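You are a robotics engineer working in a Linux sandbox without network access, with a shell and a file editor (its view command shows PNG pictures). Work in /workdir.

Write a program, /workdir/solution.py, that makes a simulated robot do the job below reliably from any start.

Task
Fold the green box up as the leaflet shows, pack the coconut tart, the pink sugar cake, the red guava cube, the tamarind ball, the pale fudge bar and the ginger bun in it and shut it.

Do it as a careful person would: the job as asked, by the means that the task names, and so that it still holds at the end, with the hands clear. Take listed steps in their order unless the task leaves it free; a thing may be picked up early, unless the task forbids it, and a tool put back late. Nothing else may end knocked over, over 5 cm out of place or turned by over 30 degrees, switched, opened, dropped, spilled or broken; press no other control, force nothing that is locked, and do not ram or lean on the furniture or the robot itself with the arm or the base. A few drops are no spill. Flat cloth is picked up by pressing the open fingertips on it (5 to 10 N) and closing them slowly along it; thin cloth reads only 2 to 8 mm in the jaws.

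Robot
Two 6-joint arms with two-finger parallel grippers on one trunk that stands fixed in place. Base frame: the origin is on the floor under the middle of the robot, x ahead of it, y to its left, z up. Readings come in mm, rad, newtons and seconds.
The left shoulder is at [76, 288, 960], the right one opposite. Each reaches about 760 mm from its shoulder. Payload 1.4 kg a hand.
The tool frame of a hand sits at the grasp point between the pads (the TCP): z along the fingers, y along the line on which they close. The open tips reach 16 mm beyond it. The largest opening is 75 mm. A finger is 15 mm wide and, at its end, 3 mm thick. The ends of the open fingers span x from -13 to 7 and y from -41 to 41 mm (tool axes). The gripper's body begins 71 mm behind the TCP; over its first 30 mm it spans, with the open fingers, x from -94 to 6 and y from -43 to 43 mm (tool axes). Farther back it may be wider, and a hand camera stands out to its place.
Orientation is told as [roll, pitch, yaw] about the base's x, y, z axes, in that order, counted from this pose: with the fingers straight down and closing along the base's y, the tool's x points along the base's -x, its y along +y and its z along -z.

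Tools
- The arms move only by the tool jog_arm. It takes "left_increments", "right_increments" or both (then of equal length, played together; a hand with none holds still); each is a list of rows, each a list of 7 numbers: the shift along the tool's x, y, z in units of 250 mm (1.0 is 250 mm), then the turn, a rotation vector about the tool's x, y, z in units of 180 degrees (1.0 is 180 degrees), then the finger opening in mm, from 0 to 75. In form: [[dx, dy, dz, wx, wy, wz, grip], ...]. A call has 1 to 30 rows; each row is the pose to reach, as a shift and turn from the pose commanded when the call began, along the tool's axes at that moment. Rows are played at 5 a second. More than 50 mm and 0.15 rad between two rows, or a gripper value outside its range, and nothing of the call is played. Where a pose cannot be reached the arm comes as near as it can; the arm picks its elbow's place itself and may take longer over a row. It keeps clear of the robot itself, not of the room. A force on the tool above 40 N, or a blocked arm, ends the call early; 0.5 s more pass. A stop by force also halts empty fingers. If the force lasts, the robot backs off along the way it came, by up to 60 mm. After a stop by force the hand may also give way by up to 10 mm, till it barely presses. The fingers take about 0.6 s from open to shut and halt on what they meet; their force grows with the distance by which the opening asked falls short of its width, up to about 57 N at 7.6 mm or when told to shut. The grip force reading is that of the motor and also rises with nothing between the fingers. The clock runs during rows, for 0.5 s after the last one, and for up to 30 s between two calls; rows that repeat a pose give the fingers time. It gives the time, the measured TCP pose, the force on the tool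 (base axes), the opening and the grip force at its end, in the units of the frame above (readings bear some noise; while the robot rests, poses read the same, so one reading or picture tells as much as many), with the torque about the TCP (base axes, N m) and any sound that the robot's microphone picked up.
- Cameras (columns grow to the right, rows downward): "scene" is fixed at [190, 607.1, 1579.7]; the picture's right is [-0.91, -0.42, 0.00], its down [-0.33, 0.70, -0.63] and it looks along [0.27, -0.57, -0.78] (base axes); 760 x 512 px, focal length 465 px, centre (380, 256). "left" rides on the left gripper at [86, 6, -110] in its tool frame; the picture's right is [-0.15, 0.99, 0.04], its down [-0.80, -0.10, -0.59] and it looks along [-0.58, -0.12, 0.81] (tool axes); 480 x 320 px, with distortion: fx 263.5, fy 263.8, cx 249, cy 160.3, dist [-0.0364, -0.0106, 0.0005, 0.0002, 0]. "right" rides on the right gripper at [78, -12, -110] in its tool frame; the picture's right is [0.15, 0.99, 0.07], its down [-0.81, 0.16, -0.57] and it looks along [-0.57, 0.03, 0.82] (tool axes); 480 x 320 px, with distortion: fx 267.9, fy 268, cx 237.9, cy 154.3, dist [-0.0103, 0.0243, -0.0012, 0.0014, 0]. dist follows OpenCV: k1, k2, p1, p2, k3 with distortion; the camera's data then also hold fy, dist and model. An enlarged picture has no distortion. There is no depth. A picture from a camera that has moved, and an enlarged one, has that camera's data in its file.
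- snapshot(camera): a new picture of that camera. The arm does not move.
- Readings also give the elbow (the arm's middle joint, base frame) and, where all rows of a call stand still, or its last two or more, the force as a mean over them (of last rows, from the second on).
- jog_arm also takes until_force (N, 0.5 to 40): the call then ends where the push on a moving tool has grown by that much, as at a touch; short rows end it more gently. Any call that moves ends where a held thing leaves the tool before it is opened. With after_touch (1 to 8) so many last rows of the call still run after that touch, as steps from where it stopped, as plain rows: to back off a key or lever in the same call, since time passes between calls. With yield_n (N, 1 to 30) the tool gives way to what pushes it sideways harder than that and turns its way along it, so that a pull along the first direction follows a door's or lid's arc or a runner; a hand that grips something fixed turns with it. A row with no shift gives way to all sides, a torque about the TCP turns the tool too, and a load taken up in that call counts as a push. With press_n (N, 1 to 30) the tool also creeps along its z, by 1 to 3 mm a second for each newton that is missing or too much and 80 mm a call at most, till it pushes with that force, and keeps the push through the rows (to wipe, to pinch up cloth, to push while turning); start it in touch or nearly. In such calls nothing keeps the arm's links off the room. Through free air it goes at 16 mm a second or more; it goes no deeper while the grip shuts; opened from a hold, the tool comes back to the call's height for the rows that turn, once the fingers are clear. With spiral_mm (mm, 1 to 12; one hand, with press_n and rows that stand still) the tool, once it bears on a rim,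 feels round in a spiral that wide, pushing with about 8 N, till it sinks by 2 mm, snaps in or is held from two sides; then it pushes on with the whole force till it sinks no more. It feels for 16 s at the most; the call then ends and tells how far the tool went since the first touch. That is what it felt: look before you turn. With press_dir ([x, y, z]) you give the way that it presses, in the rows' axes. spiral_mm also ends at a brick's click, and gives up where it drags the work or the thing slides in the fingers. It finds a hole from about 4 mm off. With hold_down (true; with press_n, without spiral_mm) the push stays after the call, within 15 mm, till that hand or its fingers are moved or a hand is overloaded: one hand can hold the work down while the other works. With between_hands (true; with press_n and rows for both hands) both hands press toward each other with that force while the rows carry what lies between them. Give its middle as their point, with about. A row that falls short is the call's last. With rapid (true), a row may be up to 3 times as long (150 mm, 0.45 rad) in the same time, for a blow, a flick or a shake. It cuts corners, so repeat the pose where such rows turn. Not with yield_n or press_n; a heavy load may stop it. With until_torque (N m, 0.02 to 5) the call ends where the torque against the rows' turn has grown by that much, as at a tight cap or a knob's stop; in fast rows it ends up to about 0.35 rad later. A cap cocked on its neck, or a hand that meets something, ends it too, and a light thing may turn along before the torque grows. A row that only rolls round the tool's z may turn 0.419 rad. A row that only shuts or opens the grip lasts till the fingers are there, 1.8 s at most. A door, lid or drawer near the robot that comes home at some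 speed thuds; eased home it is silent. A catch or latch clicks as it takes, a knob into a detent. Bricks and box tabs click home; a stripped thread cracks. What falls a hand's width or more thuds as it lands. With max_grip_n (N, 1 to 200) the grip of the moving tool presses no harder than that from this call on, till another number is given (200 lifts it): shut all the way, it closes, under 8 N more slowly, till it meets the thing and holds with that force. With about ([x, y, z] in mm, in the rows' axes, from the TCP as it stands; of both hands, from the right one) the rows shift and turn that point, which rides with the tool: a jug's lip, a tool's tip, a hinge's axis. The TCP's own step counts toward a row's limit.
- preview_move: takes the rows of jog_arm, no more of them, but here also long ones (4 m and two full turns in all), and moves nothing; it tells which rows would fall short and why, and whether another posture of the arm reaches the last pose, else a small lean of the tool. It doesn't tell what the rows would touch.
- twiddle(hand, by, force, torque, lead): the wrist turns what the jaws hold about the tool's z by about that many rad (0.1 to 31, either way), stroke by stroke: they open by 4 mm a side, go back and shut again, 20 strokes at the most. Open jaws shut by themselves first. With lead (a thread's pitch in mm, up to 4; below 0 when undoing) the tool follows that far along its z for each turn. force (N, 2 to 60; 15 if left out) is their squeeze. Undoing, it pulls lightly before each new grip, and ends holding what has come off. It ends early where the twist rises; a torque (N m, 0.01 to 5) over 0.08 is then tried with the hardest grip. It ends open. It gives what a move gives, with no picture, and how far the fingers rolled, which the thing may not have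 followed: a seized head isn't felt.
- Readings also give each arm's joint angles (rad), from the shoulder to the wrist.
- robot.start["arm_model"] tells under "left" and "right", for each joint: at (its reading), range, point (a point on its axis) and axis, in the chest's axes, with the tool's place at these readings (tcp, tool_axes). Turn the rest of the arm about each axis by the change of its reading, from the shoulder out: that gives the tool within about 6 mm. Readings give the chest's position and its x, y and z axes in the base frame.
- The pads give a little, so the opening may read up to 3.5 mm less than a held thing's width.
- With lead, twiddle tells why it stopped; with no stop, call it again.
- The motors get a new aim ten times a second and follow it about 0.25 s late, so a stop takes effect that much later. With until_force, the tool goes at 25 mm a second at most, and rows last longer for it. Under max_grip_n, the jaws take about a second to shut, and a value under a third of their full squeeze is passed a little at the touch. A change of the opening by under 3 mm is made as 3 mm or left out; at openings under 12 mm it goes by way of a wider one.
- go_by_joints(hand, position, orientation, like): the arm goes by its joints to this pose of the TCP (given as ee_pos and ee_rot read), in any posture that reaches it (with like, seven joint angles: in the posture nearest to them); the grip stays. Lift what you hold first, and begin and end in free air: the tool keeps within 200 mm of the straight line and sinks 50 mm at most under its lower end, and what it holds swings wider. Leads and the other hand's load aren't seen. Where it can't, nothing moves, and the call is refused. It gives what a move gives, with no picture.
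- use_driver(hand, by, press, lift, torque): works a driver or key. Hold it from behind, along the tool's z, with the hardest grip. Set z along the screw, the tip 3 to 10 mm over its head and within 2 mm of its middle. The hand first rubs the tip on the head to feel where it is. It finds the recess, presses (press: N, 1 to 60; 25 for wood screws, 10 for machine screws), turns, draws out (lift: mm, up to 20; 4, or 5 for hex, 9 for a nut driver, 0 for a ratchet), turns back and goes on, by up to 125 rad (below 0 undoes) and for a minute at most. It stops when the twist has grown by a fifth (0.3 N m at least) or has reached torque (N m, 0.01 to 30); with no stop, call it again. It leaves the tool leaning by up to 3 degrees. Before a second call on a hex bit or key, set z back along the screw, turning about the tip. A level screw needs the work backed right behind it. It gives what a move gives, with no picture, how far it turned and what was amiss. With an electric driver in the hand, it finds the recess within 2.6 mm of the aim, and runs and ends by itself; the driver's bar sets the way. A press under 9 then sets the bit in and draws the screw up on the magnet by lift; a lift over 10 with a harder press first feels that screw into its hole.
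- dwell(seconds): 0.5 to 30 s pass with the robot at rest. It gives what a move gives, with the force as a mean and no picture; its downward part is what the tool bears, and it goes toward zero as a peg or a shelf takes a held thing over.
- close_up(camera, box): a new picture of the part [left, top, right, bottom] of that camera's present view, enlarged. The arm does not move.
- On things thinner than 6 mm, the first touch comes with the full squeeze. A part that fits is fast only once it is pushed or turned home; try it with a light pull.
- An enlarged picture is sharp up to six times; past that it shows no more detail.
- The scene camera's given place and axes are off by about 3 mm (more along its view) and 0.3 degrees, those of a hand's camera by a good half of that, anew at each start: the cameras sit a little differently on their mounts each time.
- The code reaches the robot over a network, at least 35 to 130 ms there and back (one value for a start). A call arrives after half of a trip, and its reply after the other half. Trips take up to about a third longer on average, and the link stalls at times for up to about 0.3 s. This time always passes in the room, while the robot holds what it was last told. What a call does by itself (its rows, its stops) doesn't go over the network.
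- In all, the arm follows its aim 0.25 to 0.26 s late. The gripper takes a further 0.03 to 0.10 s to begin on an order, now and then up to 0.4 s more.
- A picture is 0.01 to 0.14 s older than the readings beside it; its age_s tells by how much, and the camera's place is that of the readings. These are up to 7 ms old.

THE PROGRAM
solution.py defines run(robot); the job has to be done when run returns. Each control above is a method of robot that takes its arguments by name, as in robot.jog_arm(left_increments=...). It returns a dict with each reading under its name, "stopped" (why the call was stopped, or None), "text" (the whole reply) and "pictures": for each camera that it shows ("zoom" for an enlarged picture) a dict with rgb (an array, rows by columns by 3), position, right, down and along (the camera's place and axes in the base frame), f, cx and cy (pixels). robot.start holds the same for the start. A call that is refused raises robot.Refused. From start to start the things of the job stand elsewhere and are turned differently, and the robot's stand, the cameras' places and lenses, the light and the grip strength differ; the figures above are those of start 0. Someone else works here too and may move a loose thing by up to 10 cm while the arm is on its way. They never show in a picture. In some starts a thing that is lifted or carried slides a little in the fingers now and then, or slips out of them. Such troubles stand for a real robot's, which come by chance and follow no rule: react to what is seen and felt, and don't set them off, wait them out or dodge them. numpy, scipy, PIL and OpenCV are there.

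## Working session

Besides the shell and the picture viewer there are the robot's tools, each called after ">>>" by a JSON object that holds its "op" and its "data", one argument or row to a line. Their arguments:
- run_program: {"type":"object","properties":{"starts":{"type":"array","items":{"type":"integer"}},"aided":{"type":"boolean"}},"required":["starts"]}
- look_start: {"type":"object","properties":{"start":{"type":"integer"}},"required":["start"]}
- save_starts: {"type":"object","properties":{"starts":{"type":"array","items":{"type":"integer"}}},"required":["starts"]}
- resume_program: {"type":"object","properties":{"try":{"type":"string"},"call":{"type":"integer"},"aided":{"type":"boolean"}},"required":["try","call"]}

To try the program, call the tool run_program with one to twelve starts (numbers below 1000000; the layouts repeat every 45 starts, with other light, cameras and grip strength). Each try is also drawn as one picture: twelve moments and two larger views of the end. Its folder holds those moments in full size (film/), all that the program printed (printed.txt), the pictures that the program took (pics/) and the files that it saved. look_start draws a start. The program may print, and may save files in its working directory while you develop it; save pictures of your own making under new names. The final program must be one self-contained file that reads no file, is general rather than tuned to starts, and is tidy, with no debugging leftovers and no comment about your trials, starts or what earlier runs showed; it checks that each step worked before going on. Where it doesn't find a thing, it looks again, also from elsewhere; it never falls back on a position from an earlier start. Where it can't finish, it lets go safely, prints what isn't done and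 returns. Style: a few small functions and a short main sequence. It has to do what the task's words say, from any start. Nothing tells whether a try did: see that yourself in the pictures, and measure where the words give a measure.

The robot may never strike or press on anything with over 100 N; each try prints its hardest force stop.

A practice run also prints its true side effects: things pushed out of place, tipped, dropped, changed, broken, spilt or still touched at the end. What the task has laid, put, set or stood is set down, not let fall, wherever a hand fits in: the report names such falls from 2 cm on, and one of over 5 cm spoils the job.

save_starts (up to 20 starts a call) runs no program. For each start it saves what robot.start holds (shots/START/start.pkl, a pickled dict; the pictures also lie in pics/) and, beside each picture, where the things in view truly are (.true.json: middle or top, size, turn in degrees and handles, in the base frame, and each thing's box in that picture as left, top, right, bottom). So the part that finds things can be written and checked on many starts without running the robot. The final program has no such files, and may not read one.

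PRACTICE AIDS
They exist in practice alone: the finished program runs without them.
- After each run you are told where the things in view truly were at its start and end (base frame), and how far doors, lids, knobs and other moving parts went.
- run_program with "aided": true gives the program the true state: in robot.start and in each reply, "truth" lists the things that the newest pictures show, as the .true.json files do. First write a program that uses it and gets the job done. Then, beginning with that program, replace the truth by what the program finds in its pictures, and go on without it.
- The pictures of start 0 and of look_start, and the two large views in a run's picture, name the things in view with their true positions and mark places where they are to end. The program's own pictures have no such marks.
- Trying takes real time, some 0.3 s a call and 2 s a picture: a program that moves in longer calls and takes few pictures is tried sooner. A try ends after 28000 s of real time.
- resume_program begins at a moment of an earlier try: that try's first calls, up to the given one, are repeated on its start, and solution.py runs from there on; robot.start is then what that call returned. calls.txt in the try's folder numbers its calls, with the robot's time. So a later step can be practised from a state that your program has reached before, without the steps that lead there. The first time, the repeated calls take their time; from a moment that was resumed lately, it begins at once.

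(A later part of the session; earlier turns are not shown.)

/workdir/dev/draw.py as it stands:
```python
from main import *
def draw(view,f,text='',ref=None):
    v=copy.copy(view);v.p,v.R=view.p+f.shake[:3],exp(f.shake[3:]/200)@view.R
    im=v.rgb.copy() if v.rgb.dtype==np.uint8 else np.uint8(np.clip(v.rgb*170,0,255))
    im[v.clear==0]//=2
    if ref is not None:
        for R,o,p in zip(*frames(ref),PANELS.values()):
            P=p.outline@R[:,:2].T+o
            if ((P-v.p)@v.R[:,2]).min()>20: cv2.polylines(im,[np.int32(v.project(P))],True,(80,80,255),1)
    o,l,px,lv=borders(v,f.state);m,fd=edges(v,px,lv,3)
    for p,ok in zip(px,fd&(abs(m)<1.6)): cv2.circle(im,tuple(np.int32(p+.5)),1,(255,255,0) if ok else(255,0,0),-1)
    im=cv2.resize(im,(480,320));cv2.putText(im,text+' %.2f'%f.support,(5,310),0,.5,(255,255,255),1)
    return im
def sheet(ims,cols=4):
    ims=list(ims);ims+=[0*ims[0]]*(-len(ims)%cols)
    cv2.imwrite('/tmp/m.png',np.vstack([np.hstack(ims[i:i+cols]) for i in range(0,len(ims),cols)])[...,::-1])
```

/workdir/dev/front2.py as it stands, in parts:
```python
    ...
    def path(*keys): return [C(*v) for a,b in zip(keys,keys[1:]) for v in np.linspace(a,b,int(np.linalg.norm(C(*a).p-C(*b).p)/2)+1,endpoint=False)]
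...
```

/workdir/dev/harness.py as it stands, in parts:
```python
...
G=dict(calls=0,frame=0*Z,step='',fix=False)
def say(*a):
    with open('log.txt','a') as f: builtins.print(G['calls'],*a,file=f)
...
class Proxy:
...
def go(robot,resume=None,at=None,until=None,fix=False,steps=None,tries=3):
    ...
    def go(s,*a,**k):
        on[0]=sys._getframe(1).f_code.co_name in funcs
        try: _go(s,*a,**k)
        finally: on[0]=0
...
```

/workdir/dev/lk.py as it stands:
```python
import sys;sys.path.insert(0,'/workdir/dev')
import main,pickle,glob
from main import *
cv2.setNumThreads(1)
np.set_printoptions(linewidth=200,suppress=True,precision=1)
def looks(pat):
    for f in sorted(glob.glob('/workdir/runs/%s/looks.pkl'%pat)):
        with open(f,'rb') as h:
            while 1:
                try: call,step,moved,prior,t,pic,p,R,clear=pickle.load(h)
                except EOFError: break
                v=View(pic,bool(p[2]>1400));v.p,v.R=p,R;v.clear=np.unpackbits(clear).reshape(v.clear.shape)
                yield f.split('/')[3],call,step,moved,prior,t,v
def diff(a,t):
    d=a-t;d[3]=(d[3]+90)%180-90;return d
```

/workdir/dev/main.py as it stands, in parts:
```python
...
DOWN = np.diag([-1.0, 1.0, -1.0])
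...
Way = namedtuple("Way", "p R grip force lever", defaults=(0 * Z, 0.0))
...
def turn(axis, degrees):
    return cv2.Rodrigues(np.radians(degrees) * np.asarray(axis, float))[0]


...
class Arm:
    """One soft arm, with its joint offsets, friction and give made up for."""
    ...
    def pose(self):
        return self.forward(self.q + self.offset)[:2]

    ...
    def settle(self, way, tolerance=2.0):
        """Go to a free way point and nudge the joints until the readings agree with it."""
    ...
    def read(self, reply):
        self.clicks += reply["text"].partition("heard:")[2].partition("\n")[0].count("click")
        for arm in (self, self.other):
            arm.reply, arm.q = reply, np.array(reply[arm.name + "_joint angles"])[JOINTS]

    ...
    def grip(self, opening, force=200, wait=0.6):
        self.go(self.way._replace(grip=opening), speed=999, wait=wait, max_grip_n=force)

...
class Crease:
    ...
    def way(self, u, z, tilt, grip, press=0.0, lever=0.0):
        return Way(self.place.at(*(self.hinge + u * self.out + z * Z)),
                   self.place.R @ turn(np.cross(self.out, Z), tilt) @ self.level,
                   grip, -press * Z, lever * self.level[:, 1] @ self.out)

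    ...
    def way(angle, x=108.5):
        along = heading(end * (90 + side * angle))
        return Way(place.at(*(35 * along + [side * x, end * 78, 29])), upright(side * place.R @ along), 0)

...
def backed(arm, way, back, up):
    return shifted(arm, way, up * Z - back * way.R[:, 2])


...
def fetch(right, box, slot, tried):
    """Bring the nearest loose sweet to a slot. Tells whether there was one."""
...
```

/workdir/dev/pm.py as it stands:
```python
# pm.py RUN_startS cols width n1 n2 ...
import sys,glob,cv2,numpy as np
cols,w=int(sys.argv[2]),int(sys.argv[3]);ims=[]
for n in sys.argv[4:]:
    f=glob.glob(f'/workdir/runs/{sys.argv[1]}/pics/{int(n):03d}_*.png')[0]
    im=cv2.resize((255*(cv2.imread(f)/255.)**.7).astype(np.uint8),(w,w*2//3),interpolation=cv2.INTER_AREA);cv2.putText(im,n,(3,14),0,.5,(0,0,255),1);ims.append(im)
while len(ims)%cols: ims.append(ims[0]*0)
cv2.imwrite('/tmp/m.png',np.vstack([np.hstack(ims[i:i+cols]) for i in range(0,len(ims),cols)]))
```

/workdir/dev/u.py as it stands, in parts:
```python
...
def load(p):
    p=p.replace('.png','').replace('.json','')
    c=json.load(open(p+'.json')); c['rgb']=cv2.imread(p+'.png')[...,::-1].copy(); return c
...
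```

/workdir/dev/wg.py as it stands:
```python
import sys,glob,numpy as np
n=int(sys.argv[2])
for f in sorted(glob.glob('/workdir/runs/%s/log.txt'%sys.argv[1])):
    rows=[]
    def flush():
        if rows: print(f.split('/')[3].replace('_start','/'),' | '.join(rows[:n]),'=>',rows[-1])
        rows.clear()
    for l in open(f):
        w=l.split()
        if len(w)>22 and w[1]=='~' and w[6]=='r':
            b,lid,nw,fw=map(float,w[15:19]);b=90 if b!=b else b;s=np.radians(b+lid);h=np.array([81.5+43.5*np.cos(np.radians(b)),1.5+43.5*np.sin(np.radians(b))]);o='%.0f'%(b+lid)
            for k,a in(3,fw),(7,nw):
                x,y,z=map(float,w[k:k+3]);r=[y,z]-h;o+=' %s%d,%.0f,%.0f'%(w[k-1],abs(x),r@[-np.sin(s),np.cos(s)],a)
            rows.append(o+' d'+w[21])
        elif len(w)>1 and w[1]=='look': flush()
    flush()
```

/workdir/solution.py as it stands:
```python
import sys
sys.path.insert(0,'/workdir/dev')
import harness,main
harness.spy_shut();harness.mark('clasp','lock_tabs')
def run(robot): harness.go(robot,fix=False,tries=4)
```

```bash
cd /workdir; for r in runs/151_*; do echo $r; grep -E '!!|stop|END|Error' $r/log.txt | cut -c1-220; grep ' in 6' $r/log.txt | tail -1; done; cd dev; python wg.py '151_*' 0
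```

```text
runs/151_start101
125 stop ['catch:801'] row 5 (left hand): the force on the tool passed its limit at 40 N (the rea [-1.9, 2.0, 4.4] [-0.8, -0.3, -0.1] 22.0 74.9
341 stop ['roll_down:1087'] row 3 (right hand): the held thing left the tool; the commanded pose is no [0.6, -0.3, 0.1] [0.1, -0.4, 2.3] 40.3 40.0
347 stop ['lock_tabs:1110'] row 4 (right hand): the held thing left the tool; the commanded pose is no [0.4, 0.2, 1.9] [-0.4, -0.9, -2.6] 40.3 12.6
924 END real 2259
829 in 6 4476 co -1 33 t0 pi 0 -29 t0 re 55 -26 t0 ta -54 36 t0 pa 60 35 t0 gi -57 -24 t0
runs/151_start102
871 END real 2123
775 in 6 4290 co -54 -28 t0 pi -4 -31 t0 re 50 -34 t0 ta -55 35 t0 pa -1 29 t0 gi 54 29 t0
runs/151_start90
132 stop ['catch:801'] row 5 (left hand): the force on the tool passed its limit at 40 N (the rea [-0.2, -0.4, 3.4] [-0.3, 0.2, 0.0] 21.6 75.1
879 END real 2234
786 in 6 4352 co -57 -25 t0 pi 0 -29 t0 re -53 40 t0 ta 7 38 t0 pa 59 -33 t0 gi 77 41 t0
runs/151_start91
348 stop ['lock_tabs:1110'] row 2 (right hand): the held thing left the tool; the commanded pose is no [-0.2, 1.1, 0.3] [0.3, -0.6, 0.3] 40.0 12.9
479 stop ['catch:801'] row 6 (left hand): the force on the tool passed its limit at 52 N (the rea [-2.3, 1.6, 5.8] [0.2, 0.1, -0.6] 21.8 0.0
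885 END real 2101
766 in 6 4302 co 60 39 t0 pi 6 -14 t0 re 59 -19 t0 ta 2 36 t0 pa -53 39 t0 gi -56 -21 t0
runs/151_start93
165 stop ['catch:801'] row 6 (left hand): the held thing left the tool; the commanded pose is now [0.1, 0.0, 0.3] [-0.4, -0.8, -0.8] 13.0 75.0
168 !! sides_up: the fingers missed the panel
219 stop ['catch:801'] row 6 (left hand): the held thing left the tool; the commanded pose is now [-0.7, 0.2, 0.2] [-0.4, 0.4, -0.1] 12.6 75.0
462 stop ['lock_tabs:1110'] row 2 (right hand): the held thing left the tool; the commanded pose is no [-0.1, -0.1, 0.4] [0.3, 0.6, 0.4] 39.9 12.8
637 stop ['catch:801'] row 6 (left hand): the held thing left the tool; the commanded pose is now [0.8, 1.3, 2.4] [-1.2, -1.2, -0.2] 14.1 0.0
1082 !! shut: the lid is not shut
1153 END real 2649
907 in 6 4365 co -59 37 t0 pi -58 -20 t0 re 58 -27 t0 ta 0 36 t0 pa 51 34 t0 gi -3 -24 t0
runs/151_start95
148 stop ['catch:801'] row 5 (left hand): the force on the tool passed its limit at 40 N (the rea [-1.7, -0.3, 3.3] [1.8, 0.0, 0.0] 22.0 74.9
482 stop ['catch:801'] row 5 (left hand): the force on the tool passed its limit at 47 N (the rea [-1.9, 0.9, 4.5] [0.2, -1.0, 0.4] 31.7 0.0
907 END real 2172
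769 in 6 3915 co 58 -27 t0 pi 57 34 t0 re -60 -24 t90 ta 0 35 t0 pa 2 -19 t0 gi -56 37 t0
runs/151_start98
146 stop ['catch:801'] row 6 (left hand): the held thing left the tool; the commanded pose is now [0.3, 0.1, 0.2] [-0.1, -0.4, 0.1] 13.2 75.0
397 stop ['lock_tabs:1110'] row 3 (right hand): the held thing left the tool; the commanded pose is no [0.1, 0.2, 0.2] [-0.1, 0.1, 0.2] 40.0 12.4
898 !! shut: the left hand cannot reach [496. 276. 814.]
1003 END real 2385
839 in 6 4108 co -2 38 t0 pi 55 -16 t0 re -60 33 t0 ta -5 -24 t0 pa 53 38 t0 gi -55 -18 t0
runs/151_start99
233 stop ['fold_up:838'] row 6 (left hand): the held thing left the tool; the commanded pose is now [0.8, -0.3, -1.2] [-0.2, 0.1, -0.1] 0.0 74.9
874 !! shut: the card does not give way
920 END real 2197
750 in 6 4335 co 55 -22 t0 pi -63 -24 t0 re -2 35 t0 ta 0 -19 t0 pa 56 41 t0 gi -58 39 t0
151/101  => 154 l98,40,90 r100,38,87 d1
151/102  => nan l96,nan,92 r100,nan,86 d1
151/90  => 157 l98,32,95 r96,36,89 d-3
151/91  => 153 l98,39,89 r105,43,88 d1
151/93  => nan l97,nan,92 r89,nan,48 d-7
151/93  => 122 l138,-66,56 r126,-43,65 d-13
151/93  => 153 l97,42,94 r102,42,90 d1
151/95  => nan l97,nan,91 r105,nan,86 d1
151/98  => nan l100,nan,88 r101,nan,86 d-1
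151/98  => 158 l96,34,93 r101,30,90 d1
151/99  => nan l102,nan,90 r91,nan,91 d-4
```

```bash
cd /workdir && awk '/STEP pack/,/STEP lid_over/' runs/151_start90/log.txt | cut -c1-170; grep -h '^[0-9]* pick' runs/151_start95/log.txt; grep -h cal runs/151_start9[03]/log.txt
```

```text
558 STEP pack t 1229.9 real 1596
561 look [368. 166.   1.] err [-2.7 -0.6 -0.2] sup 0.57 {} 
562 in 0 0
575 pick coco 1 ging [-8.  3.] (1, array([-5., -3.])) tilt 27 w 43.4
589 look [367. 166.   0.] err [-2.7  1.1  0.4] sup 0.55 {} 
590 in 1 882
602 pick tama 1 tama [-4.  3.] (1, array([ 1., -6.])) tilt 21 w 34.0
616 look [367. 164.   0.] err [-1.4 -0.1  0.3] sup 0.58 {} 
617 in 2 1360
631 pick red  1 red  [-6.  7.] (0, array([ 3., -8.])) tilt 15 w 30.1
647 look [367. 164.   0.] err [-1.6 -0.4  0.4] sup 0.57 {} 
648 in 3 1985
668 pick pale 1 pale [-4.  4.] (1, array([ 4., -2.])) tilt 21 w 23.6
678 look [367. 164.   0.] err [-2.  -0.7  0.4] sup 0.55 {} 
679 in 4 2627
704 pick pink 1 pink [-6.  8.] (1, array([ 3., -2.])) tilt 24 w 44.8
716 look [368. 164.   0.] err [-1.  -0.1  0.3] sup 0.59 {} 
717 in 4 2648
734 pick pink 1 pink [-7.  4.] (1, array([ 1., -4.])) tilt 27 w 23.0
746 look [367. 164.   0.] err [-2.1 -0.3  0.5] sup 0.56 {} 
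747 in 5 3391 pi -3 -28 t0 re -52 40 t0 ta 7 38 t0 pa 58 -33 t0 gi 77 41 t0
767 pick tama 0 coco [-13.   9.] (0, array([10., -1.])) tilt 30 w 45.0
785 look [363. 165.  -0.] err [-1.9  1.   0.8] sup 0.57 {} 
786 in 6 4352 co -57 -25 t0 pi 0 -29 t0 re -53 40 t0 ta 7 38 t0 pa 59 -33 t0 gi 77 41 t0
786 STEP lid_over t 1634.3 real 1997
594 pick pink 1 pink [-1. -2.] (1, array([-3.,  6.])) tilt 27 w 32.4
623 pick tama 1 tama [-4. -2.] (1, array([3., 1.])) tilt 18 w 31.3
653 pick ging 1 ging [-6. -2.] (1, array([2., 1.])) tilt 12 w 38.2
683 pick coco 1 coco [-2. -0.] (1, array([1., 2.])) tilt 15 w 37.4
705 pick pale 1 pale [-2. -2.] None tilt None w 74.9
726 pick pale 1 pale [-2. -2.] (1, array([0., 1.])) tilt 6 w 42.5
754 pick red  0 red  [-0.  1.] (0, array([ 2., -1.])) tilt 0 w 23.8
40 cal right [ -6.   1.   0. -63.  -7.  26.] [-17.9   2.7  11.1] frame [-0.2  1.5  0. ]
77 cal left [ -5. -10.   1.   2.  -3.  24.] [-1.1  2.3  9.6] frame [-0.2  1.5  0. ]
37 cal right [-12.   7.   8.  34. -16.  -2.] [ 8.1  1.3 -1.3] frame [ 0.8 -0.6  0. ]
75 cal left [ -6.   1.   4. -50. -25.  23.] [-8.2  3.4 -2.5] frame [ 0.8 -0.6  0. ]
```

```bash
cd /workdir && awk '{printf "%s:%.1f%s ", $1, $2-p, ($4=="jog_arm"?"":substr($4,1,2)); p=$2}' runs/151_start90/calls.txt | tr ' ' '\n' | sed -n 679,748p | tr '\n' ' '; echo; ls runs/151_start90/pics | grep png | awk -F_ '$1>720 && $1<830' | tr '\n' ' '; cat dev/t13.py | head -30
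```

```text
679:5.7 680:2.1 681:0.1sn 682:1.5 683:0.1sn 684:1.7 685:0.1sn 686:1.6 687:0.1sn 688:4.0 689:1.7 690:0.1sn 691:1.4 692:1.0 693:1.1 694:1.0 695:1.1 696:1.7 697:1.0 698:2.2 699:1.3 700:1.0 701:1.1 702:1.0 703:1.1 704:1.0 705:2.8 706:4.1 707:1.6 708:1.1 709:1.0 710:1.1 711:1.9 712:1.7 713:1.3 714:3.5 715:5.5 716:0.1sn 717:5.6 718:2.1 719:0.1sn 720:1.5 721:0.2sn 722:1.6 723:0.2sn 724:1.6 725:0.2sn 726:4.4 727:1.7 728:0.1sn 729:1.6 730:1.6 731:2.3 732:2.0 733:1.7 734:1.0 735:2.3 736:4.3 737:1.6 738:1.1 739:1.6 740:1.2 741:1.4 742:1.7 743:1.4 744:3.7 745:5.4 746:0.2sn 747:5.6 748:2.1 
737_left.png 740_right.png 742_right.png 744_right.png 746_right.png 749_right.png 775_left.png 779_right.png 781_right.png 783_right.png 785_right.png 788_right.png 806_left.png 809_right.png 811_right.png 813_right.png 815_right.png 818_right.png from lk import *
from draw import *
ims=[]
for a in sys.argv[1:]:
  run,*calls=a.split(',')
  for run,call,step,moved,prior,t,v in looks(run):
    if str(call) in calls:
        loose=np.r_[[False]*4,[n in moved for n in PANELS]]
        sp=np.where(loose,12,np.r_[10,10,0,4,0.3+1.5*(np.abs(prior[4:])>5)])
        f=fit(v,prior,sp);ims.append(draw(v,f,run[-2:]+' '+str(call)))
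sheet(ims,3)
```

```bash
cd /workdir/dev && python pm.py 151_start90 3 420 744 746 749 783 785 788; ls ../runs/151_start90/pics | grep -E '^(749|785)'
```

```text
749_right.json
749_right.png
785_right.json
785_right.png
```

View /tmp/m.png

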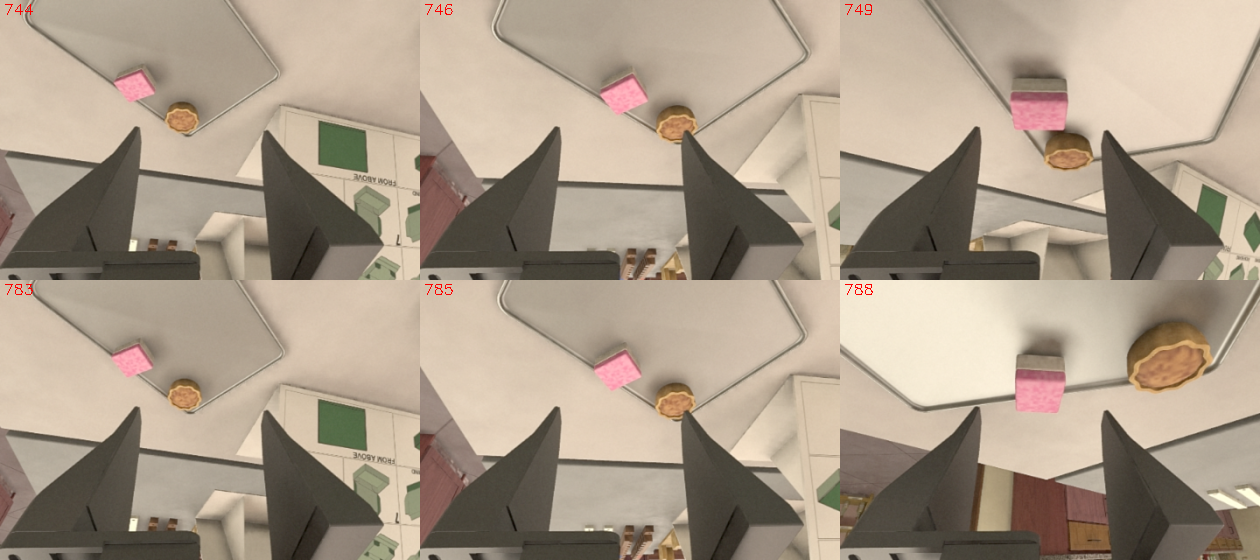

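```bash
cd /workdir/dev && cat > x6.py <<'E'
import sys
sys.path.insert(0,'/workdir/dev')
import harness,main
from harness import *
class Done(BaseException): pass
def spy(L,R,box):
    _play=Arm.play;I=lambda v:' '.join('%.0f'%x for x in v)
    def play(s,*a):
        _play(s,*a)
        fr=[f for f in traceback.extract_stack() if f.name in('pick','transfer','put') and 'main' in f.filename]
        if not fr: return
        r=s.robot.snapshot(camera='right') if SNAP else s.reply
        T=[t for t in r.get('truth',[]) if t['name'].startswith(NAME)];p,Rr=s.pose()
        say(fr[-1].name,fr[-1].lineno,'z%.0f'%(p[2]-box.state[2]),'e',I(p-s.way.p),'w',s.width,'sq',s.squeeze,'F',I(s.reply['right_force']),*[(I(Rr.T@(t['centre']+G['frame']-p)),I([t['centre'][2]-box.state[2],t['yaw'],t['tilt']]),I(t['size'])) for t in T])
        if G['calls']>STOP: raise Done
    Arm.play=play
def run(robot):
    try: harness.go(robot,'pack',at=AT,steps=[spy,main.pack],fix=False,tries=1)
    except Done: pass
AT=678;SNAP=False;NAME='pink';STOP=742
E
cp x6.py ../solution.py; python -c "
import json;print([t for t in json.load(open('/workdir/shots/0/pics/000_scene.true.json'))['things'] if 'pink' in t['name'] or 'tray' in t['name']])
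print([t for t in json.load(open('/workdir/shots/3/pics/000_scene.true.json'))['things'] if 'tray' in t['name']])"
```

```text
[{'name': 'pink sugar cake', 'centre': [620.0, -255.0, 752.0], 'size': [39.0, 33.0, 24.0], 'yaw': -53.0, 'tilt': 0, 'foot_top_z': [740.0, 764.0], 'box': [362, 163, 377, 180]}]
[{'name': 'baking tray', 'centre': [535.0, -133.0, 753.0], 'size': [159.0, 244.0, 8.0], 'yaw': 42.0, 'tilt': 0, 'foot_top_z': [749.0, 758.0], 'box': [392, 197, 485, 257]}]
```

>>> {"op": "resume_program", "data": {
  "try": "151_start90",
  "call": 678,
  "aided": true
}}

```text
start 90: the program ran to its end; ended at 1554 s after 65 calls; force stops 1, the hardest at 40 N; side effects: sweet tart is still touched; picture: runs/152_start90/film.png
truly, at the start (base frame, mm): green box middle [428.0, 93.0, 738.0], turned 19.0 degrees; coconut tart middle [664.0, -187.0, 751.0], turned -24.0 degrees; green box inside top [427.0, 95.0, 739.0], turned 19.0 degrees; pink sugar cake middle [620.0, -255.0, 752.0], turned -53.0 degrees; red guava cube middle [514.0, -202.0, 752.0], turned 165.0 degrees; tamarind ball middle [566.0, -325.0, 753.0], turned 88.0 degrees; pale fudge bar middle [590.0, -146.0, 750.0], turned -166.0 degrees; ginger bun middle [499.0, -278.0, 752.0], turned 173.0 degrees; green box left side middle [307.0, 51.0, 738.0], turned to 0.0 degrees (shut 90.0, open 0.0); green box left back ear middle [273.0, 149.0, 738.0], turned to 0.0 degrees (shut 90.0, open 0.0); green box left front ear middle [341.0, -48.0, 738.0], turned to 0.0 degrees (shut 90.0, open 0.0); green box back wall middle [394.0, 191.0, 738.0], turned to -0.0 degrees (shut 90.0, open 0.0); green box front wall middle [462.0, -4.0, 738.0], turned to -0.0 degrees (shut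 90.0, open 0.0); green box left lid wing middle [249.0, 248.0, 738.0], turned to 0.0 degrees (shut 90.0, open 0.0); green box wall top middle [470.0, -28.0, 738.0], turned to -0.0 degrees (shut 90.0, open 0.0); green box inner wall middle [478.0, -51.0, 738.0], turned to 0.0 degrees (shut 90.0, open 0.0)
truly, at the end (base frame, mm): green box middle [369.0, 163.0, 738.0], turned 0.0 degrees; coconut tart middle [299.0, 129.0, 811.0], turned 24.0 degrees; green box inside top [369.0, 164.0, 739.0], turned 0.0 degrees; pink sugar cake middle [358.0, 126.0, 751.0], turned -35.0 degrees; red guava cube middle [314.0, 203.0, 751.0], turned -129.0 degrees; tamarind ball middle [374.0, 201.0, 752.0], turned 149.0 degrees; pale fudge bar middle [426.0, 130.0, 749.0], turned -130.0 degrees; ginger bun middle [444.0, 205.0, 751.0], turned -140.0 degrees; green box left front ear middle [290.0, 84.0, 760.0], turned to 89.5 degrees (shut 90.0, open 0.0); green box left side middle [262.0, 162.0, 760.0], turned to 88.5 degrees (shut 90.0, open 0.0); green box wall top middle [370.0, 84.0, 782.0], turned to 79.9 degrees (shut 90.0, open 0.0); green box inner wall middle [370.0, 88.0, 761.0], turned to 99.0 degrees (shut 90.0, open 0.0); green box front wall middle [370.0, 81.0, 760.0], turned to 89.4 degrees (shut 90.0, open 0.0); green box left back ear middle [286.0, 241.0, 760.0], turned to 88.0 degrees (shut 90.0, open 0.0); green box back wall middle [369.0, 262.0, 751.0], turned to 36.1 degrees (shut 90.0, open 0.0); green box right side middle [475.0, 163.0, 760.0], turned to 91.2 degrees (shut 90.0, open 0.0)
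truly, parts that move: green box left side turns from 90 (shut) to 0 (open) degrees: 0 at the start, 0 to 135.9 on the way, 88.5 at the end; green box left back ear turns from 90 (shut) to 0 (open) degrees: 0 at the start, -2.2 to 149.9 on the way, 88 at the end; green box left front ear turns from 90 (shut) to 0 (open) degrees: 0 at the start, -2.1 to 148.4 on the way, 89.5 at the end; green box back wall turns from 90 (shut) to 0 (open) degrees: -0 at the start, -0.4 to 79.4 on the way, 36.1 at the end; green box front wall turns from 90 (shut) to 0 (open) degrees: -0 at the start, -0.9 to 91.1 on the way, 89.4 at the end; green box left lid wing turns from 90 (shut) to 0 (open) degrees: 0 at the start, 0 to 88.6 on the way, 51.3 at the end; green box wall top turns from 90 (shut) to 0 (open) degrees: -0 at the start, -0.1 to 98.7 on the way, 79.9 at the end; green box inner wall turns from 90 (shut) to 0 (open) degrees: 0 at the start, 0 to 111.6 on the way, 99 at the end
```

```bash
cd /workdir; cut -c1-130 runs/152_start90/log.txt
```

```text
0 /workdir/runs/151_start90/at678.pkl 2.0
678 resumed 0.007000000000000006
678 STEP spy t 1448.5 real 0
678 STEP pack t 1448.5 real 0
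681 look [367. 164.   0.] err [-1.3 -0.5  0.5] sup 0.56 {} 
682 in 4 2661
691 pick 1335 z69 e -5 -1 -8 w 75.1 sq 0.2 F 15 2 -0 ('-2 -12 72', '3 -53 0', '39 33 24')
692 pick 1336 z46 e -2 -1 -3 w 75.1 sq 0.1 F -12 -0 0 ('1 -10 47', '3 -53 0', '39 33 24')
693 pick 1336 z51 e 2 -0 2 w 75.1 sq 0.0 F -3 -1 -3 ('8 -8 50', '3 -53 0', '39 33 24')
695 pick 1345 z36 e -0 -0 -1 w 63.0 sq 0.0 F -13 -2 0 ('5 -7 34', '3 -53 0', '39 33 24')
696 pick 1346 z11 e -2 -2 5 w 63.0 sq 0.1 F -14 -1 2 ('4 -7 7', '3 -53 0', '39 33 24')
697 pick 1346 z7 e 2 -1 0 w 63.0 sq 0.1 F -12 -2 2 ('6 -6 2', '3 -53 0', '39 33 24')
698 pick 1347 z8 e 7 1 2 w 44.5 sq 1.7 F 4 -1 -2 ('13 -7 0', '3 -58 0', '39 33 24')
699 pick 1348 z9 e 7 0 -1 w 44.5 sq 1.7 F -2 -0 -3 ('12 -7 1', '3 -58 0', '39 33 24')
700 pick 1348 z9 e 7 0 -0 w 44.5 sq 2.0 F 12 -1 -2 ('12 -7 1', '3 -58 0', '39 33 24')
701 pick 1348 z13 e 1 1 3 w 35.3 sq 3.1 F 6 0 -0 ('16 -11 4', '3 -56 0', '39 33 24')
702 pick 1348 z12 e 1 -0 3 w 35.1 sq 3.5 F 2 -1 0 ('15 -11 4', '3 -56 0', '39 33 24')
703 pick 1348 z13 e 2 -0 3 w 35.1 sq 3.4 F 9 0 0 ('16 -10 4', '3 -56 0', '39 33 24')
704 pick 1351 z13 e 3 0 3 w 34.9 sq 3.1 F 14 0 0 ('16 -11 4', '3 -56 0', '39 33 24')
704 pick pink 1 pink [-7.  7.] (1, array([6., 1.])) tilt 24 w 34.9
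705 transfer 1380 z73 e 2 2 -1 w 35.1 sq 2.9 F 8 2 -2 ('14 -9 3', '65 -56 0', '39 33 24')
706 put 1367 z66 e -4 0 -8 w 35.1 sq 3.2 F 6 8 -1 ('20 1 -0', '58 -34 2', '39 33 24')
707 put 1368 z31 e -2 1 -6 w 35.1 sq 2.7 F 0 2 2 ('20 0 -1', '24 -35 1', '39 33 24')
708 put 1368 z31 e -1 -2 -6 w 35.1 sq 2.2 F 4 8 -2 ('20 1 1', '23 -35 1', '39 33 24')
709 put 1368 z31 e -0 -2 -6 w 35.1 sq 2.3 F 4 8 -2 ('21 1 0', '23 -35 1', '39 33 24')
710 put 1368 z33 e -1 -0 -4 w 35.1 sq 2.7 F 7 10 -2 ('21 0 -0', '25 -35 1', '39 33 24')
711 put 1368 z36 e -1 -1 -1 w 35.1 sq 3.3 F 8 10 -1 ('21 1 0', '27 -35 1', '39 33 24')
712 put 1370 z9 e 1 0 4 w 34.9 sq 2.3 F -0 1 3 ('20 1 -1', '2 -35 0', '39 33 24')
713 put 1370 z8 e 1 1 3 w 35.1 sq 2.7 F -6 -8 3 ('20 0 -2', '2 -35 0', '39 33 24')
714 put 1370 z9 e 2 2 4 w 35.1 sq 2.9 F -6 -8 5 ('21 1 -2', '2 -35 0', '39 33 24')
715 put 1370 z9 e 1 2 4 w 35.1 sq 2.6 F -3 -5 6 ('21 0 -2', '2 -35 0', '39 33 24')
716 put 1370 z9 e 1 1 4 w 35.1 sq 2.7 F -2 -2 6 ('20 1 -2', '2 -35 0', '39 33 24')
717 put 1372 z5 e 1 1 0 w 43.9 sq 0.2 F -2 -2 5 ('18 0 -5', '2 -35 0', '39 33 24')
718 put 1373 z97 e 3 2 -4 w 44.1 sq 0.1 F -0 -0 -4 ('39 2 86', '2 -35 0', '39 33 24')
719 transfer 1389 z97 e -0 0 -3 w 75.1 sq 0.1 F 7 9 -1 ('36 0 89', '2 -35 0', '39 33 24')
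722 look [367. 164.   0.] err [-2.  -0.7  0.4] sup 0.56 {'front': (94, 89)} 
723 in 5 3519 pi -9 -36 t0 re -52 41 t0 ta 7 38 t0 pa 58 -32 t0 gi 77 42 t0
732 pick 1335 z64 e -5 -8 -9 w 75.1 sq 0.1 F 13 3 -1 ('198 362 -47', '2 -35 0', '39 33 24')
733 pick 1336 z45 e -1 1 -3 w 75.1 sq 0.0 F -10 -2 0 ('197 357 -76', '2 -35 0', '39 33 24')
735 pick 1345 z37 e 2 -0 2 w 57.1 sq 0.2 F -7 -2 1 ('197 358 -88', '2 -35 0', '39 33 24')
736 pick 1345 z33 e 1 -0 -2 w 54.0 sq 0.1 F 7 1 -0 ('193 358 -89', '2 -35 0', '39 33 24')
737 pick 1346 z8 e 1 3 2 w 54.0 sq 0.0 F -9 -1 1 ('193 355 -120', '2 -35 0', '39 33 24')
738 pick 1346 z8 e 1 1 2 w 57.1 sq 0.0 F 9 1 -2 ('194 357 -119', '2 -35 0', '39 33 24')
739 pick 1347 z8 e 1 1 2 w 45.4 sq 1.6 F 10 3 0 ('194 357 -119', '2 -35 0', '39 33 24')
740 pick 1348 z8 e 1 1 -1 w 45.4 sq 1.6 F 11 3 0 ('193 357 -120', '2 -35 0', '39 33 24')
741 pick 1351 z8 e 1 1 -2 w 45.4 sq 1.3 F 15 3 -0 ('194 357 -118', '2 -35 0', '39 33 24')
741 pick tama 0 coco [-9.  9.] (0, array([ 5., -4.])) tilt 33 w 45.4
742 transfer 1380 z68 e 0 -0 -5 w 45.4 sq 2.2 F 12 4 -2 ('215 357 -59', '2 -35 0', '39 33 24')
743 put 1367 z69 e -3 -0 -4 w 45.4 sq 1.7 F 4 6 -2 ('18 -52 68', '2 -35 0', '39 33 24')
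```

```bash
cd /workdir && awk '{printf "%s:%.1f%s ", $1, $2-p, ($4=="jog_arm"?"":substr($4,1,2)); p=$2}' runs/151_start90/calls.txt | tr ' ' '\n' | sed -n 758,786p | tr '\n' ' '; echo; ls runs/151_start90/pics | grep left.png | awk -F_ '$1>800 && $1<870' | tr '\n' ' '; cd dev; python - <<'E'
import cv2,glob,numpy as np
fs=[f for f in sorted(glob.glob('/workdir/runs/151_start90/pics/8[0-5]*_left.png'))][:2]
cv2.imwrite('/tmp/m.png',np.hstack([cv2.resize(cv2.imread(f)[10:230,130:370],None,fx=2.5,fy=2.5,interpolation=cv2.INTER_CUBIC) for f in fs]))
E
```

```text
758:0.1sn 759:1.7 760:1.7 761:1.1 762:1.0 763:2.3 764:1.2 765:1.1 766:1.0 767:1.0 768:2.3 769:4.1 770:1.6 771:1.3 772:1.0 773:1.0 774:1.1 775:1.6 776:1.1 777:1.0 778:1.1 779:1.0 780:1.5 781:1.6 782:0.9 783:3.6 784:5.5 785:0.2sn 786:5.6 
806_left.png 846_left.png 859_left.png 
```

View /tmp/m.png

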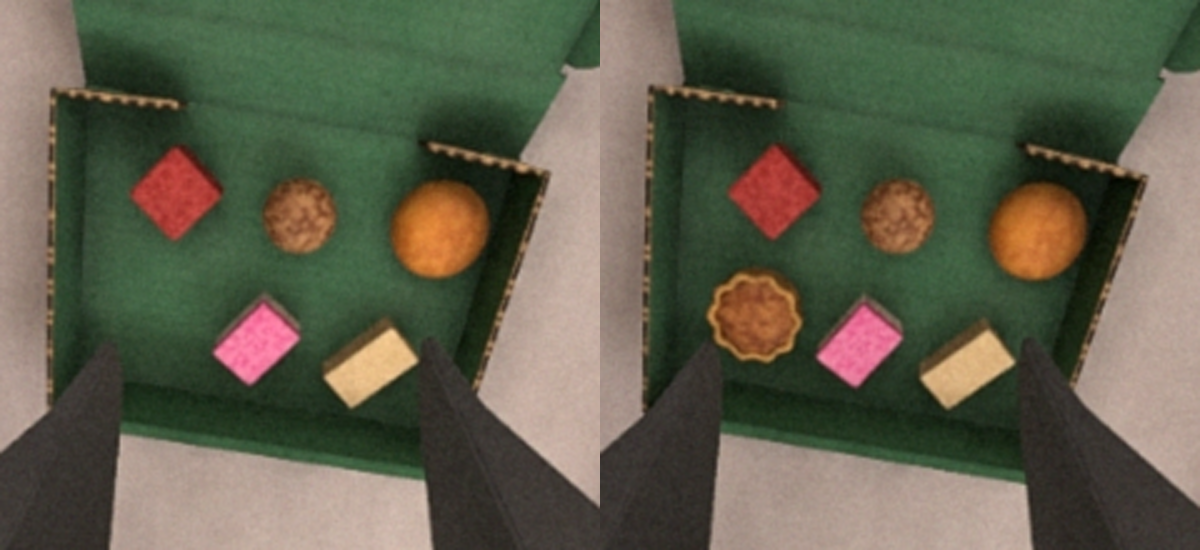

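```bash
cd /workdir/dev && python - <<'E'
s=open('x6.py').read()
s=s.replace("def run(robot):","""def second(L,R,box):
    tried=[];_t=main.transfer;_g=Arm.grip
    def miss(right,way):
        Arm.grip=_g;right.go(backed(right,right.way,0,16),backed(right,right.way,25,42));right.grip(0,GENTLE,3);right.grip(right.width+9,GENTLE);right.grip(75,GENTLE,0)
    main.transfer=miss;Arm.grip=lambda *a:None
    fetch(R,box,(0,-23),tried)
    def back(right,way):
        right.grip(right.width+15,GENTLE);right.go(backed(right,right.way,28,8),backed(right,right.way,50,50));right.grip(75,GENTLE,0)
    main.transfer=back;spy(L,R,box)
    for _ in range(3): fetch(R,box,(0,-23),tried[:1])
def run(robot):""").replace("steps=[spy,main.pack]","steps=[second]").replace("STOP=742","STOP=1742")
open('x7.py','w').write(s)
E
cp x7.py ../solution.py
```

```text
(no output)
```

>>> {"op": "resume_program", "data": {
  "try": "151_start90",
  "call": 678,
  "aided": true
}}

```text
start 90: the program ran to its end; ended at 1572 s after 87 calls; force stops 0; side effects: none; picture: runs/153_start90/film.png
truly, at the start (base frame, mm): green box middle [428.0, 93.0, 738.0], turned 19.0 degrees; coconut tart middle [664.0, -187.0, 751.0], turned -24.0 degrees; green box inside top [427.0, 95.0, 739.0], turned 19.0 degrees; pink sugar cake middle [620.0, -255.0, 752.0], turned -53.0 degrees; red guava cube middle [514.0, -202.0, 752.0], turned 165.0 degrees; tamarind ball middle [566.0, -325.0, 753.0], turned 88.0 degrees; pale fudge bar middle [590.0, -146.0, 750.0], turned -166.0 degrees; ginger bun middle [499.0, -278.0, 752.0], turned 173.0 degrees; green box left side middle [307.0, 51.0, 738.0], turned to 0.0 degrees (shut 90.0, open 0.0); green box left back ear middle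 [273.0, 149.0, 738.0], turned to 0.0 degrees (shut 90.0, open 0.0); green box left front ear middle [341.0, -48.0, 738.0], turned to 0.0 degrees (shut 90.0, open 0.0); green box back wall middle [394.0, 191.0, 738.0], turned to -0.0 degrees (shut 90.0, open 0.0); green box front wall middle [462.0, -4.0, 738.0], turned to -0.0 degrees (shut 90.0, open 0.0); green box left lid wing middle [249.0, 248.0, 738.0], turned to 0.0 degrees (shut 90.0, open 0.0); green box wall top middle [470.0, -28.0, 738.0], turned to -0.0 degrees (shut 90.0, open 0.0); green box inner wall middle [478.0, -51.0, 738.0], turned to 0.0 degrees (shut 90.0, open 0.0)
truly, at the end (base frame, mm): green box middle [369.0, 163.0, 738.0], turned 0.0 degrees; coconut tart middle [664.0, -187.0, 751.0], turned -24.0 degrees; green box inside top [369.0, 164.0, 739.0], turned 0.0 degrees; pink sugar cake middle [614.0, -251.0, 752.0], turned -49.0 degrees; red guava cube middle [314.0, 203.0, 751.0], turned -129.0 degrees; tamarind ball middle [374.0, 201.0, 752.0], turned 149.0 degrees; pale fudge bar middle [426.0, 130.0, 749.0], turned -130.0 degrees; ginger bun middle [444.0, 205.0, 751.0], turned -140.0 degrees; baking tray middle [571.0, -225.0, 740.0], turned -33.0 degrees; green box wall top middle [370.0, 84.0, 782.0], turned to 79.9 degrees (shut 90.0, open 0.0); green box lid middle [368.0, 341.0, 808.0], turned to -0.4 degrees (shut 90.0, open 0.0); green box back wall middle [369.0, 262.0, 751.0], turned to 36.1 degrees (shut 90.0, open 0.0); green box left back ear middle [286.0, 241.0, 760.0], turned to 88.0 degrees (shut 90.0, open 0.0); green box inner wall middle [370.0, 88.0, 761.0], turned to 99.0 degrees (shut 90.0, open 0.0); green box right back ear middle [450.0, 242.0, 759.0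], turned to 87.5 degrees (shut 90.0, open 0.0); green box left side middle [262.0, 162.0, 760.0], turned to 88.5 degrees (shut 90.0, open 0.0)
truly, parts that move: green box left side turns from 90 (shut) to 0 (open) degrees: 0 at the start, 0 to 88.5 on the way, 88.5 at the end; green box left back ear turns from 90 (shut) to 0 (open) degrees: 0 at the start, 0 to 88 on the way, 88 at the end; green box left front ear turns from 90 (shut) to 0 (open) degrees: 0 at the start, 0 to 0 on the way, 0 at the end; green box back wall turns from 90 (shut) to 0 (open) degrees: -0 at the start, -0 to 36.1 on the way, 36.1 at the end; green box front wall turns from 90 (shut) to 0 (open) degrees: -0 at the start, -0 to 89.4 on the way, 89.4 at the end; green box left lid wing turns from 90 (shut) to 0 (open) degrees: 0 at the start, 0 to 0 on the way, 0 at the end; green box wall top turns from 90 (shut) to 0 (open) degrees: -0 at the start, -0 to 79.9 on the way, 79.9 at the end; green box inner wall turns from 90 (shut) to 0 (open) degrees: 0 at the start, 0 to 99 on the way, 99 at the end
```

```bash
cd /workdir; cut -c1-130 runs/153_start90/log.txt | grep -v -E 'pick 13(35|36|45)'
```

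```text
0 /workdir/runs/151_start90/at678.pkl 2.0
678 resumed 0.007000000000000006
678 STEP second t 1448.5 real 0
696 pick pink 1 pink [-11.   9.] (1, array([8., 1.])) tilt 21 w 63.0
718 pick 1346 z8 e -1 0 1 w 57.1 sq 0.0 F -11 -1 2 ('4 4 4', '3 -55 0', '39 33 24')
719 pick 1347 z9 e 1 1 2 w 29.3 sq 6.3 F -1 -1 2 ('6 4 3', '3 -49 0', '39 33 24')
720 pick 1348 z9 e -1 1 -0 w 29.0 sq 4.0 F -3 -1 -1 ('5 3 4', '3 -49 0', '39 33 24')
721 pick 1351 z9 e -0 0 -0 w 29.0 sq 3.6 F 8 2 -1 ('6 3 4', '3 -49 0', '39 33 24')
721 pick pink 1 pink [-8.  7.] (1, array([ 6., -9.])) tilt 30 w 29.0
739 pick 1346 z9 e -1 1 2 w 55.8 sq 0.0 F -12 -1 2 ('2 4 6', '3 -48 0', '39 33 24')
740 pick 1347 z10 e 1 0 3 w 29.0 sq 5.4 F -13 -2 2 ('4 3 6', '3 -49 0', '39 33 24')
741 pick 1348 z10 e 1 0 0 w 28.6 sq 4.6 F 1 1 0 ('4 3 6', '3 -49 0', '39 33 24')
742 pick 1351 z10 e -0 -0 1 w 28.6 sq 4.0 F 13 2 -0 ('4 3 6', '3 -49 0', '39 33 24')
742 pick pink 1 pink [-8.  6.] (1, array([ 5., -8.])) tilt 27 w 28.6
759 pick 1346 z9 e -1 -0 2 w 55.6 sq 0.1 F -14 -2 2 ('2 4 5', '3 -49 0', '39 33 24')
760 pick 1347 z8 e -0 -2 1 w 35.3 sq 1.6 F -3 1 5 ('3 5 4', '3 -49 0', '39 33 24')
761 pick 1348 z9 e -0 -1 -1 w 31.1 sq 1.7 F -8 -2 1 ('3 3 5', '3 -49 0', '39 33 24')
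762 pick 1351 z9 e -0 -2 -1 w 31.1 sq 1.6 F -6 -1 2 ('4 4 5', '3 -49 0', '39 33 24')
762 pick pink 1 pink [-8.  5.] (1, array([ 5., -7.])) tilt 27 w 31.1
765 END real 104
```

```bash
cd /workdir/dev && cat > x8.py <<'E'
import sys
sys.path.insert(0,'/workdir/dev')
import harness,main
from harness import *
class Done(BaseException): pass
def probe(L,R,box):
    _g=Arm.grip;rb=box.robot
    def rd(r): return '%.1f/%.1f'%(r['right_gripper_width'],r['right_grasp_force'])
    def jog(gs,f): return rb.jog_arm(right_increments=[[0,0,0,0,0,0,g] for g in gs],max_grip_n=f)
    def trace(r,n):
        t0=r['t'];o=[rd(r)]
        for i in range(n): r=rb.dwell(seconds=0.5);o.append(rd(r))
        return ' '.join(o)
    def grip(s,*a):
        Arm.grip=_g;s.settle(backed(s,s.way,0,4),2.5)
        for f in 1,2:
            for w in 52,44:
                t=jog([w,w],f)['t'];r=jog([0],f);say('shut',f,w,'%.1fs'%(r['t']-t),trace(r,6))
        for f in 1,2:
            for w in 44,45,46:
                jog([52,w,w],f);say('steps',f,w,*[rd(jog([g],f)) for g in range(w-6,20,-3)],'|',trace(jog([0],f),2))
        for f in 1,2:
            for rate in 1,2:
                jog([50,50],f);say('ramp',f,rate,trace(jog([float(g) for g in np.arange(48,22,-rate)],f),3))
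        jog([52],2);raise Done
    Arm.grip=grip
    R0=turn(Z,36)@DOWN
    fetch(R,box,(0,-23),[Way(np.array([615,-250,750.]),R0,0)]*3)
def run(robot):
    try: harness.go(robot,'pack',at=678,steps=[probe],fix=False,tries=1)
    except Done: pass
E
cp x8.py ../solution.py
```

```text
(no output)
```

>>> {"op": "resume_program", "data": {
  "try": "151_start90",
  "call": 678,
  "aided": true
}}

```text
start 90: the program ran to its end; ended at 1623 s after 137 calls; force stops 0; side effects: the hand isn't clear of sweet sugar cake; picture: runs/154_start90/film.png
truly, at the start (base frame, mm): green box middle [428.0, 93.0, 738.0], turned 19.0 degrees; coconut tart middle [664.0, -187.0, 751.0], turned -24.0 degrees; green box inside top [427.0, 95.0, 739.0], turned 19.0 degrees; pink sugar cake middle [620.0, -255.0, 752.0], turned -53.0 degrees; red guava cube middle [514.0, -202.0, 752.0], turned 165.0 degrees; tamarind ball middle [566.0, -325.0, 753.0], turned 88.0 degrees; pale fudge bar middle [590.0, -146.0, 750.0], turned -166.0 degrees; ginger bun middle [499.0, -278.0, 752.0], turned 173.0 degrees; green box left side middle [307.0, 51.0, 738.0], turned to 0.0 degrees (shut 90.0, open 0.0); green box left back ear middle [273.0, 149.0, 738.0], turned to 0.0 degrees (shut 90.0, open 0.0); green box left front ear middle [341.0, -48.0, 738.0], turned to 0.0 degrees (shut 90.0, open 0.0); green box back wall middle [394.0, 191.0, 738.0], turned to -0.0 degrees (shut 90.0, open 0.0); green box front wall middle [462.0, -4.0, 738.0], turned to -0.0 degrees (shut 90.0, open 0.0); green box left lid wing middle [249.0, 248.0, 738.0], turned to 0.0 degrees (shut 90.0, open 0.0); green box wall top middle [470.0, -28.0, 738.0], turned to -0.0 degrees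 (shut 90.0, open 0.0); green box inner wall middle [478.0, -51.0, 738.0], turned to 0.0 degrees (shut 90.0, open 0.0)
truly, at the end (base frame, mm): green box middle [369.0, 163.0, 738.0], turned 0.0 degrees; coconut tart middle [664.0, -187.0, 751.0], turned -24.0 degrees; green box inside top [369.0, 164.0, 739.0], turned 0.0 degrees; pink sugar cake middle [616.0, -255.0, 752.0], turned -49.0 degrees; red guava cube middle [314.0, 203.0, 751.0], turned -129.0 degrees; tamarind ball middle [374.0, 201.0, 752.0], turned 149.0 degrees; pale fudge bar middle [426.0, 130.0, 749.0], turned -130.0 degrees; ginger bun middle [444.0, 205.0, 751.0], turned -140.0 degrees; baking tray middle [572.0, -225.0, 740.0], turned -33.0 degrees; green box wall top middle [370.0, 84.0, 782.0], turned to 79.9 degrees (shut 90.0, open 0.0); green box lid middle [368.0, 341.0, 808.0], turned to -0.4 degrees (shut 90.0, open 0.0); green box back wall middle [369.0, 262.0, 751.0], turned to 36.1 degrees (shut 90.0, open 0.0); green box left back ear middle [286.0, 241.0, 760.0], turned to 88.0 degrees (shut 90.0, open 0.0); green box inner wall middle [370.0, 88.0, 761.0], turned to 99.0 degrees (shut 90.0, open 0.0); green box right back ear middle [450.0, 242.0, 759.0], turned to 87.5 degrees (shut 90.0, open 0.0); green box left side middle [262.0, 162.0, 760.0], turned to 88.5 degrees (shut 90.0, open 0.0)
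truly, parts that move: green box left side turns from 90 (shut) to 0 (open) degrees: 0 at the start, 0 to 88.5 on the way, 88.5 at the end; green box left back ear turns from 90 (shut) to 0 (open) degrees: 0 at the start, 0 to 88 on the way, 88 at the end; green box left front ear turns from 90 (shut) to 0 (open) degrees: 0 at the start, 0 to 0 on the way, 0 at the end; green box back wall turns from 90 (shut) to 0 (open) degrees: -0 at the start, -0 to 36.1 on the way, 36.1 at the end; green box front wall turns from 90 (shut) to 0 (open) degrees: -0 at the start, -0 to 89.4 on the way, 89.4 at the end; green box left lid wing turns from 90 (shut) to 0 (open) degrees: 0 at the start, 0 to 0 on the way, 0 at the end; green box wall top turns from 90 (shut) to 0 (open) degrees: -0 at the start, -0 to 79.9 on the way, 79.9 at the end; green box inner wall turns from 90 (shut) to 0 (open) degrees: 0 at the start, 0 to 99 on the way, 99 at the end
```

```bash
cd /workdir; cut -c1-170 runs/154_start90/log.txt
```

```text
0 /workdir/runs/151_start90/at678.pkl 2.0
678 resumed 0.007000000000000006
678 STEP probe t 1448.5 real 0
706 shut 1 52 2.0s 32.2/1.1 32.2/1.3 32.2/1.2 32.2/1.1 32.2/1.1 32.2/0.4 32.2/0.9
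714 shut 1 44 1.7s 32.2/1.1 32.2/1.0 32.2/0.7 32.2/1.2 32.2/1.0 32.2/1.0 32.2/0.6
722 shut 2 52 2.2s 28.4/6.1 28.3/4.9 28.4/5.4 28.4/4.9 28.3/4.8 28.4/4.9 28.3/4.9
730 shut 2 44 1.7s 29.5/10.6 28.4/4.6 28.4/5.1 28.4/4.4 28.4/5.1 28.4/4.6 28.4/4.6
740 steps 1 44 36.4/0.1 33.5/0.1 30.6/3.3 30.2/2.0 30.2/2.0 30.2/2.2 | 30.2/2.6 30.2/2.3 30.2/2.2
751 steps 1 45 39.2/0.1 35.3/0.0 32.6/1.3 32.6/1.9 32.6/1.6 32.6/1.7 32.6/1.8 | 32.4/1.8 32.6/1.4 32.4/0.9
762 steps 1 46 38.5/0.1 37.6/0.1 34.6/0.1 31.0/1.8 31.0/1.3 31.0/1.6 31.0/1.5 | 31.0/1.2 31.0/2.4 31.0/2.1
772 steps 2 44 36.9/0.1 33.8/0.1 31.1/2.1 31.1/1.4 31.1/1.5 31.1/1.4 | 31.1/0.9 31.1/1.7 31.1/1.0
783 steps 2 45 37.1/0.1 36.2/0.1 33.1/0.3 29.5/3.7 29.5/3.3 29.5/3.0 29.5/2.8 | 29.5/3.2 29.5/3.2 29.5/2.6
794 steps 2 46 39.6/0.1 36.5/0.0 33.7/0.1 30.1/2.6 30.1/2.5 30.1/2.4 30.1/2.7 | 30.1/2.6 30.1/2.9 30.1/2.5
799 ramp 1 1 29.5/3.1 29.5/3.1 29.5/3.4 29.5/3.4
804 ramp 1 2 29.2/3.6 29.2/3.8 29.2/3.5 29.2/3.9
809 ramp 2 1 30.4/2.0 30.4/2.2 30.4/1.5 30.4/2.4
814 ramp 2 2 31.1/2.8 31.0/3.0 31.0/2.3 31.0/3.6
```

```bash
cd /workdir/dev && ls ../runs/151_start95/pics | grep png | awk -F_ '$1>725 && $1<825' | tr '\n' ' '; python - <<'E'
import glob,subprocess
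n=[f.split('/')[-1][:3] for f in sorted(glob.glob('/workdir/runs/151_start95/pics/[78]??_right.png'))]
l=[f.split('/')[-1][:3] for f in sorted(glob.glob('/workdir/runs/151_start95/pics/[78]??_left.png'))]
print(l[:8])
E
awk '{printf "%s:%.1f%s ", $1, $2-p, ($4=="jog_arm"?"":substr($4,1,2)); p=$2}' ../runs/151_start95/calls.txt | tr ' ' '\n' | sed -n 738,768p | tr '\n' ' '
```

```text
726_left.png 729_right.png 731_right.png 734_right.png 757_left.png 760_right.png 762_right.png 765_right.png 768_left.png 771_right.png 773_right.png 776_right.png 802_left.png 805_right.png 807_right.png 810_right.png ['726', '757', '768', '802', '829', '843', '855', '864']
738:1.3 739:3.0 740:5.6 741:0.1sn 742:5.7 743:2.0 744:0.0sn 745:1.8 746:0.1sn 747:1.7 748:1.5 749:0.1sn 750:1.6 751:1.6 752:2.2 753:1.2 754:1.0 755:2.2 756:2.8 757:1.8 758:0.9 759:1.0 760:1.0 761:0.9 762:1.6 763:1.4 764:1.7 765:1.2 766:3.2 767:5.6 768:0.1sn 
```

```bash
cd /workdir/dev && python pm.py 151_start95 4 320 731 734 762 765 773 776 807 810
```

```text
(no output)
```

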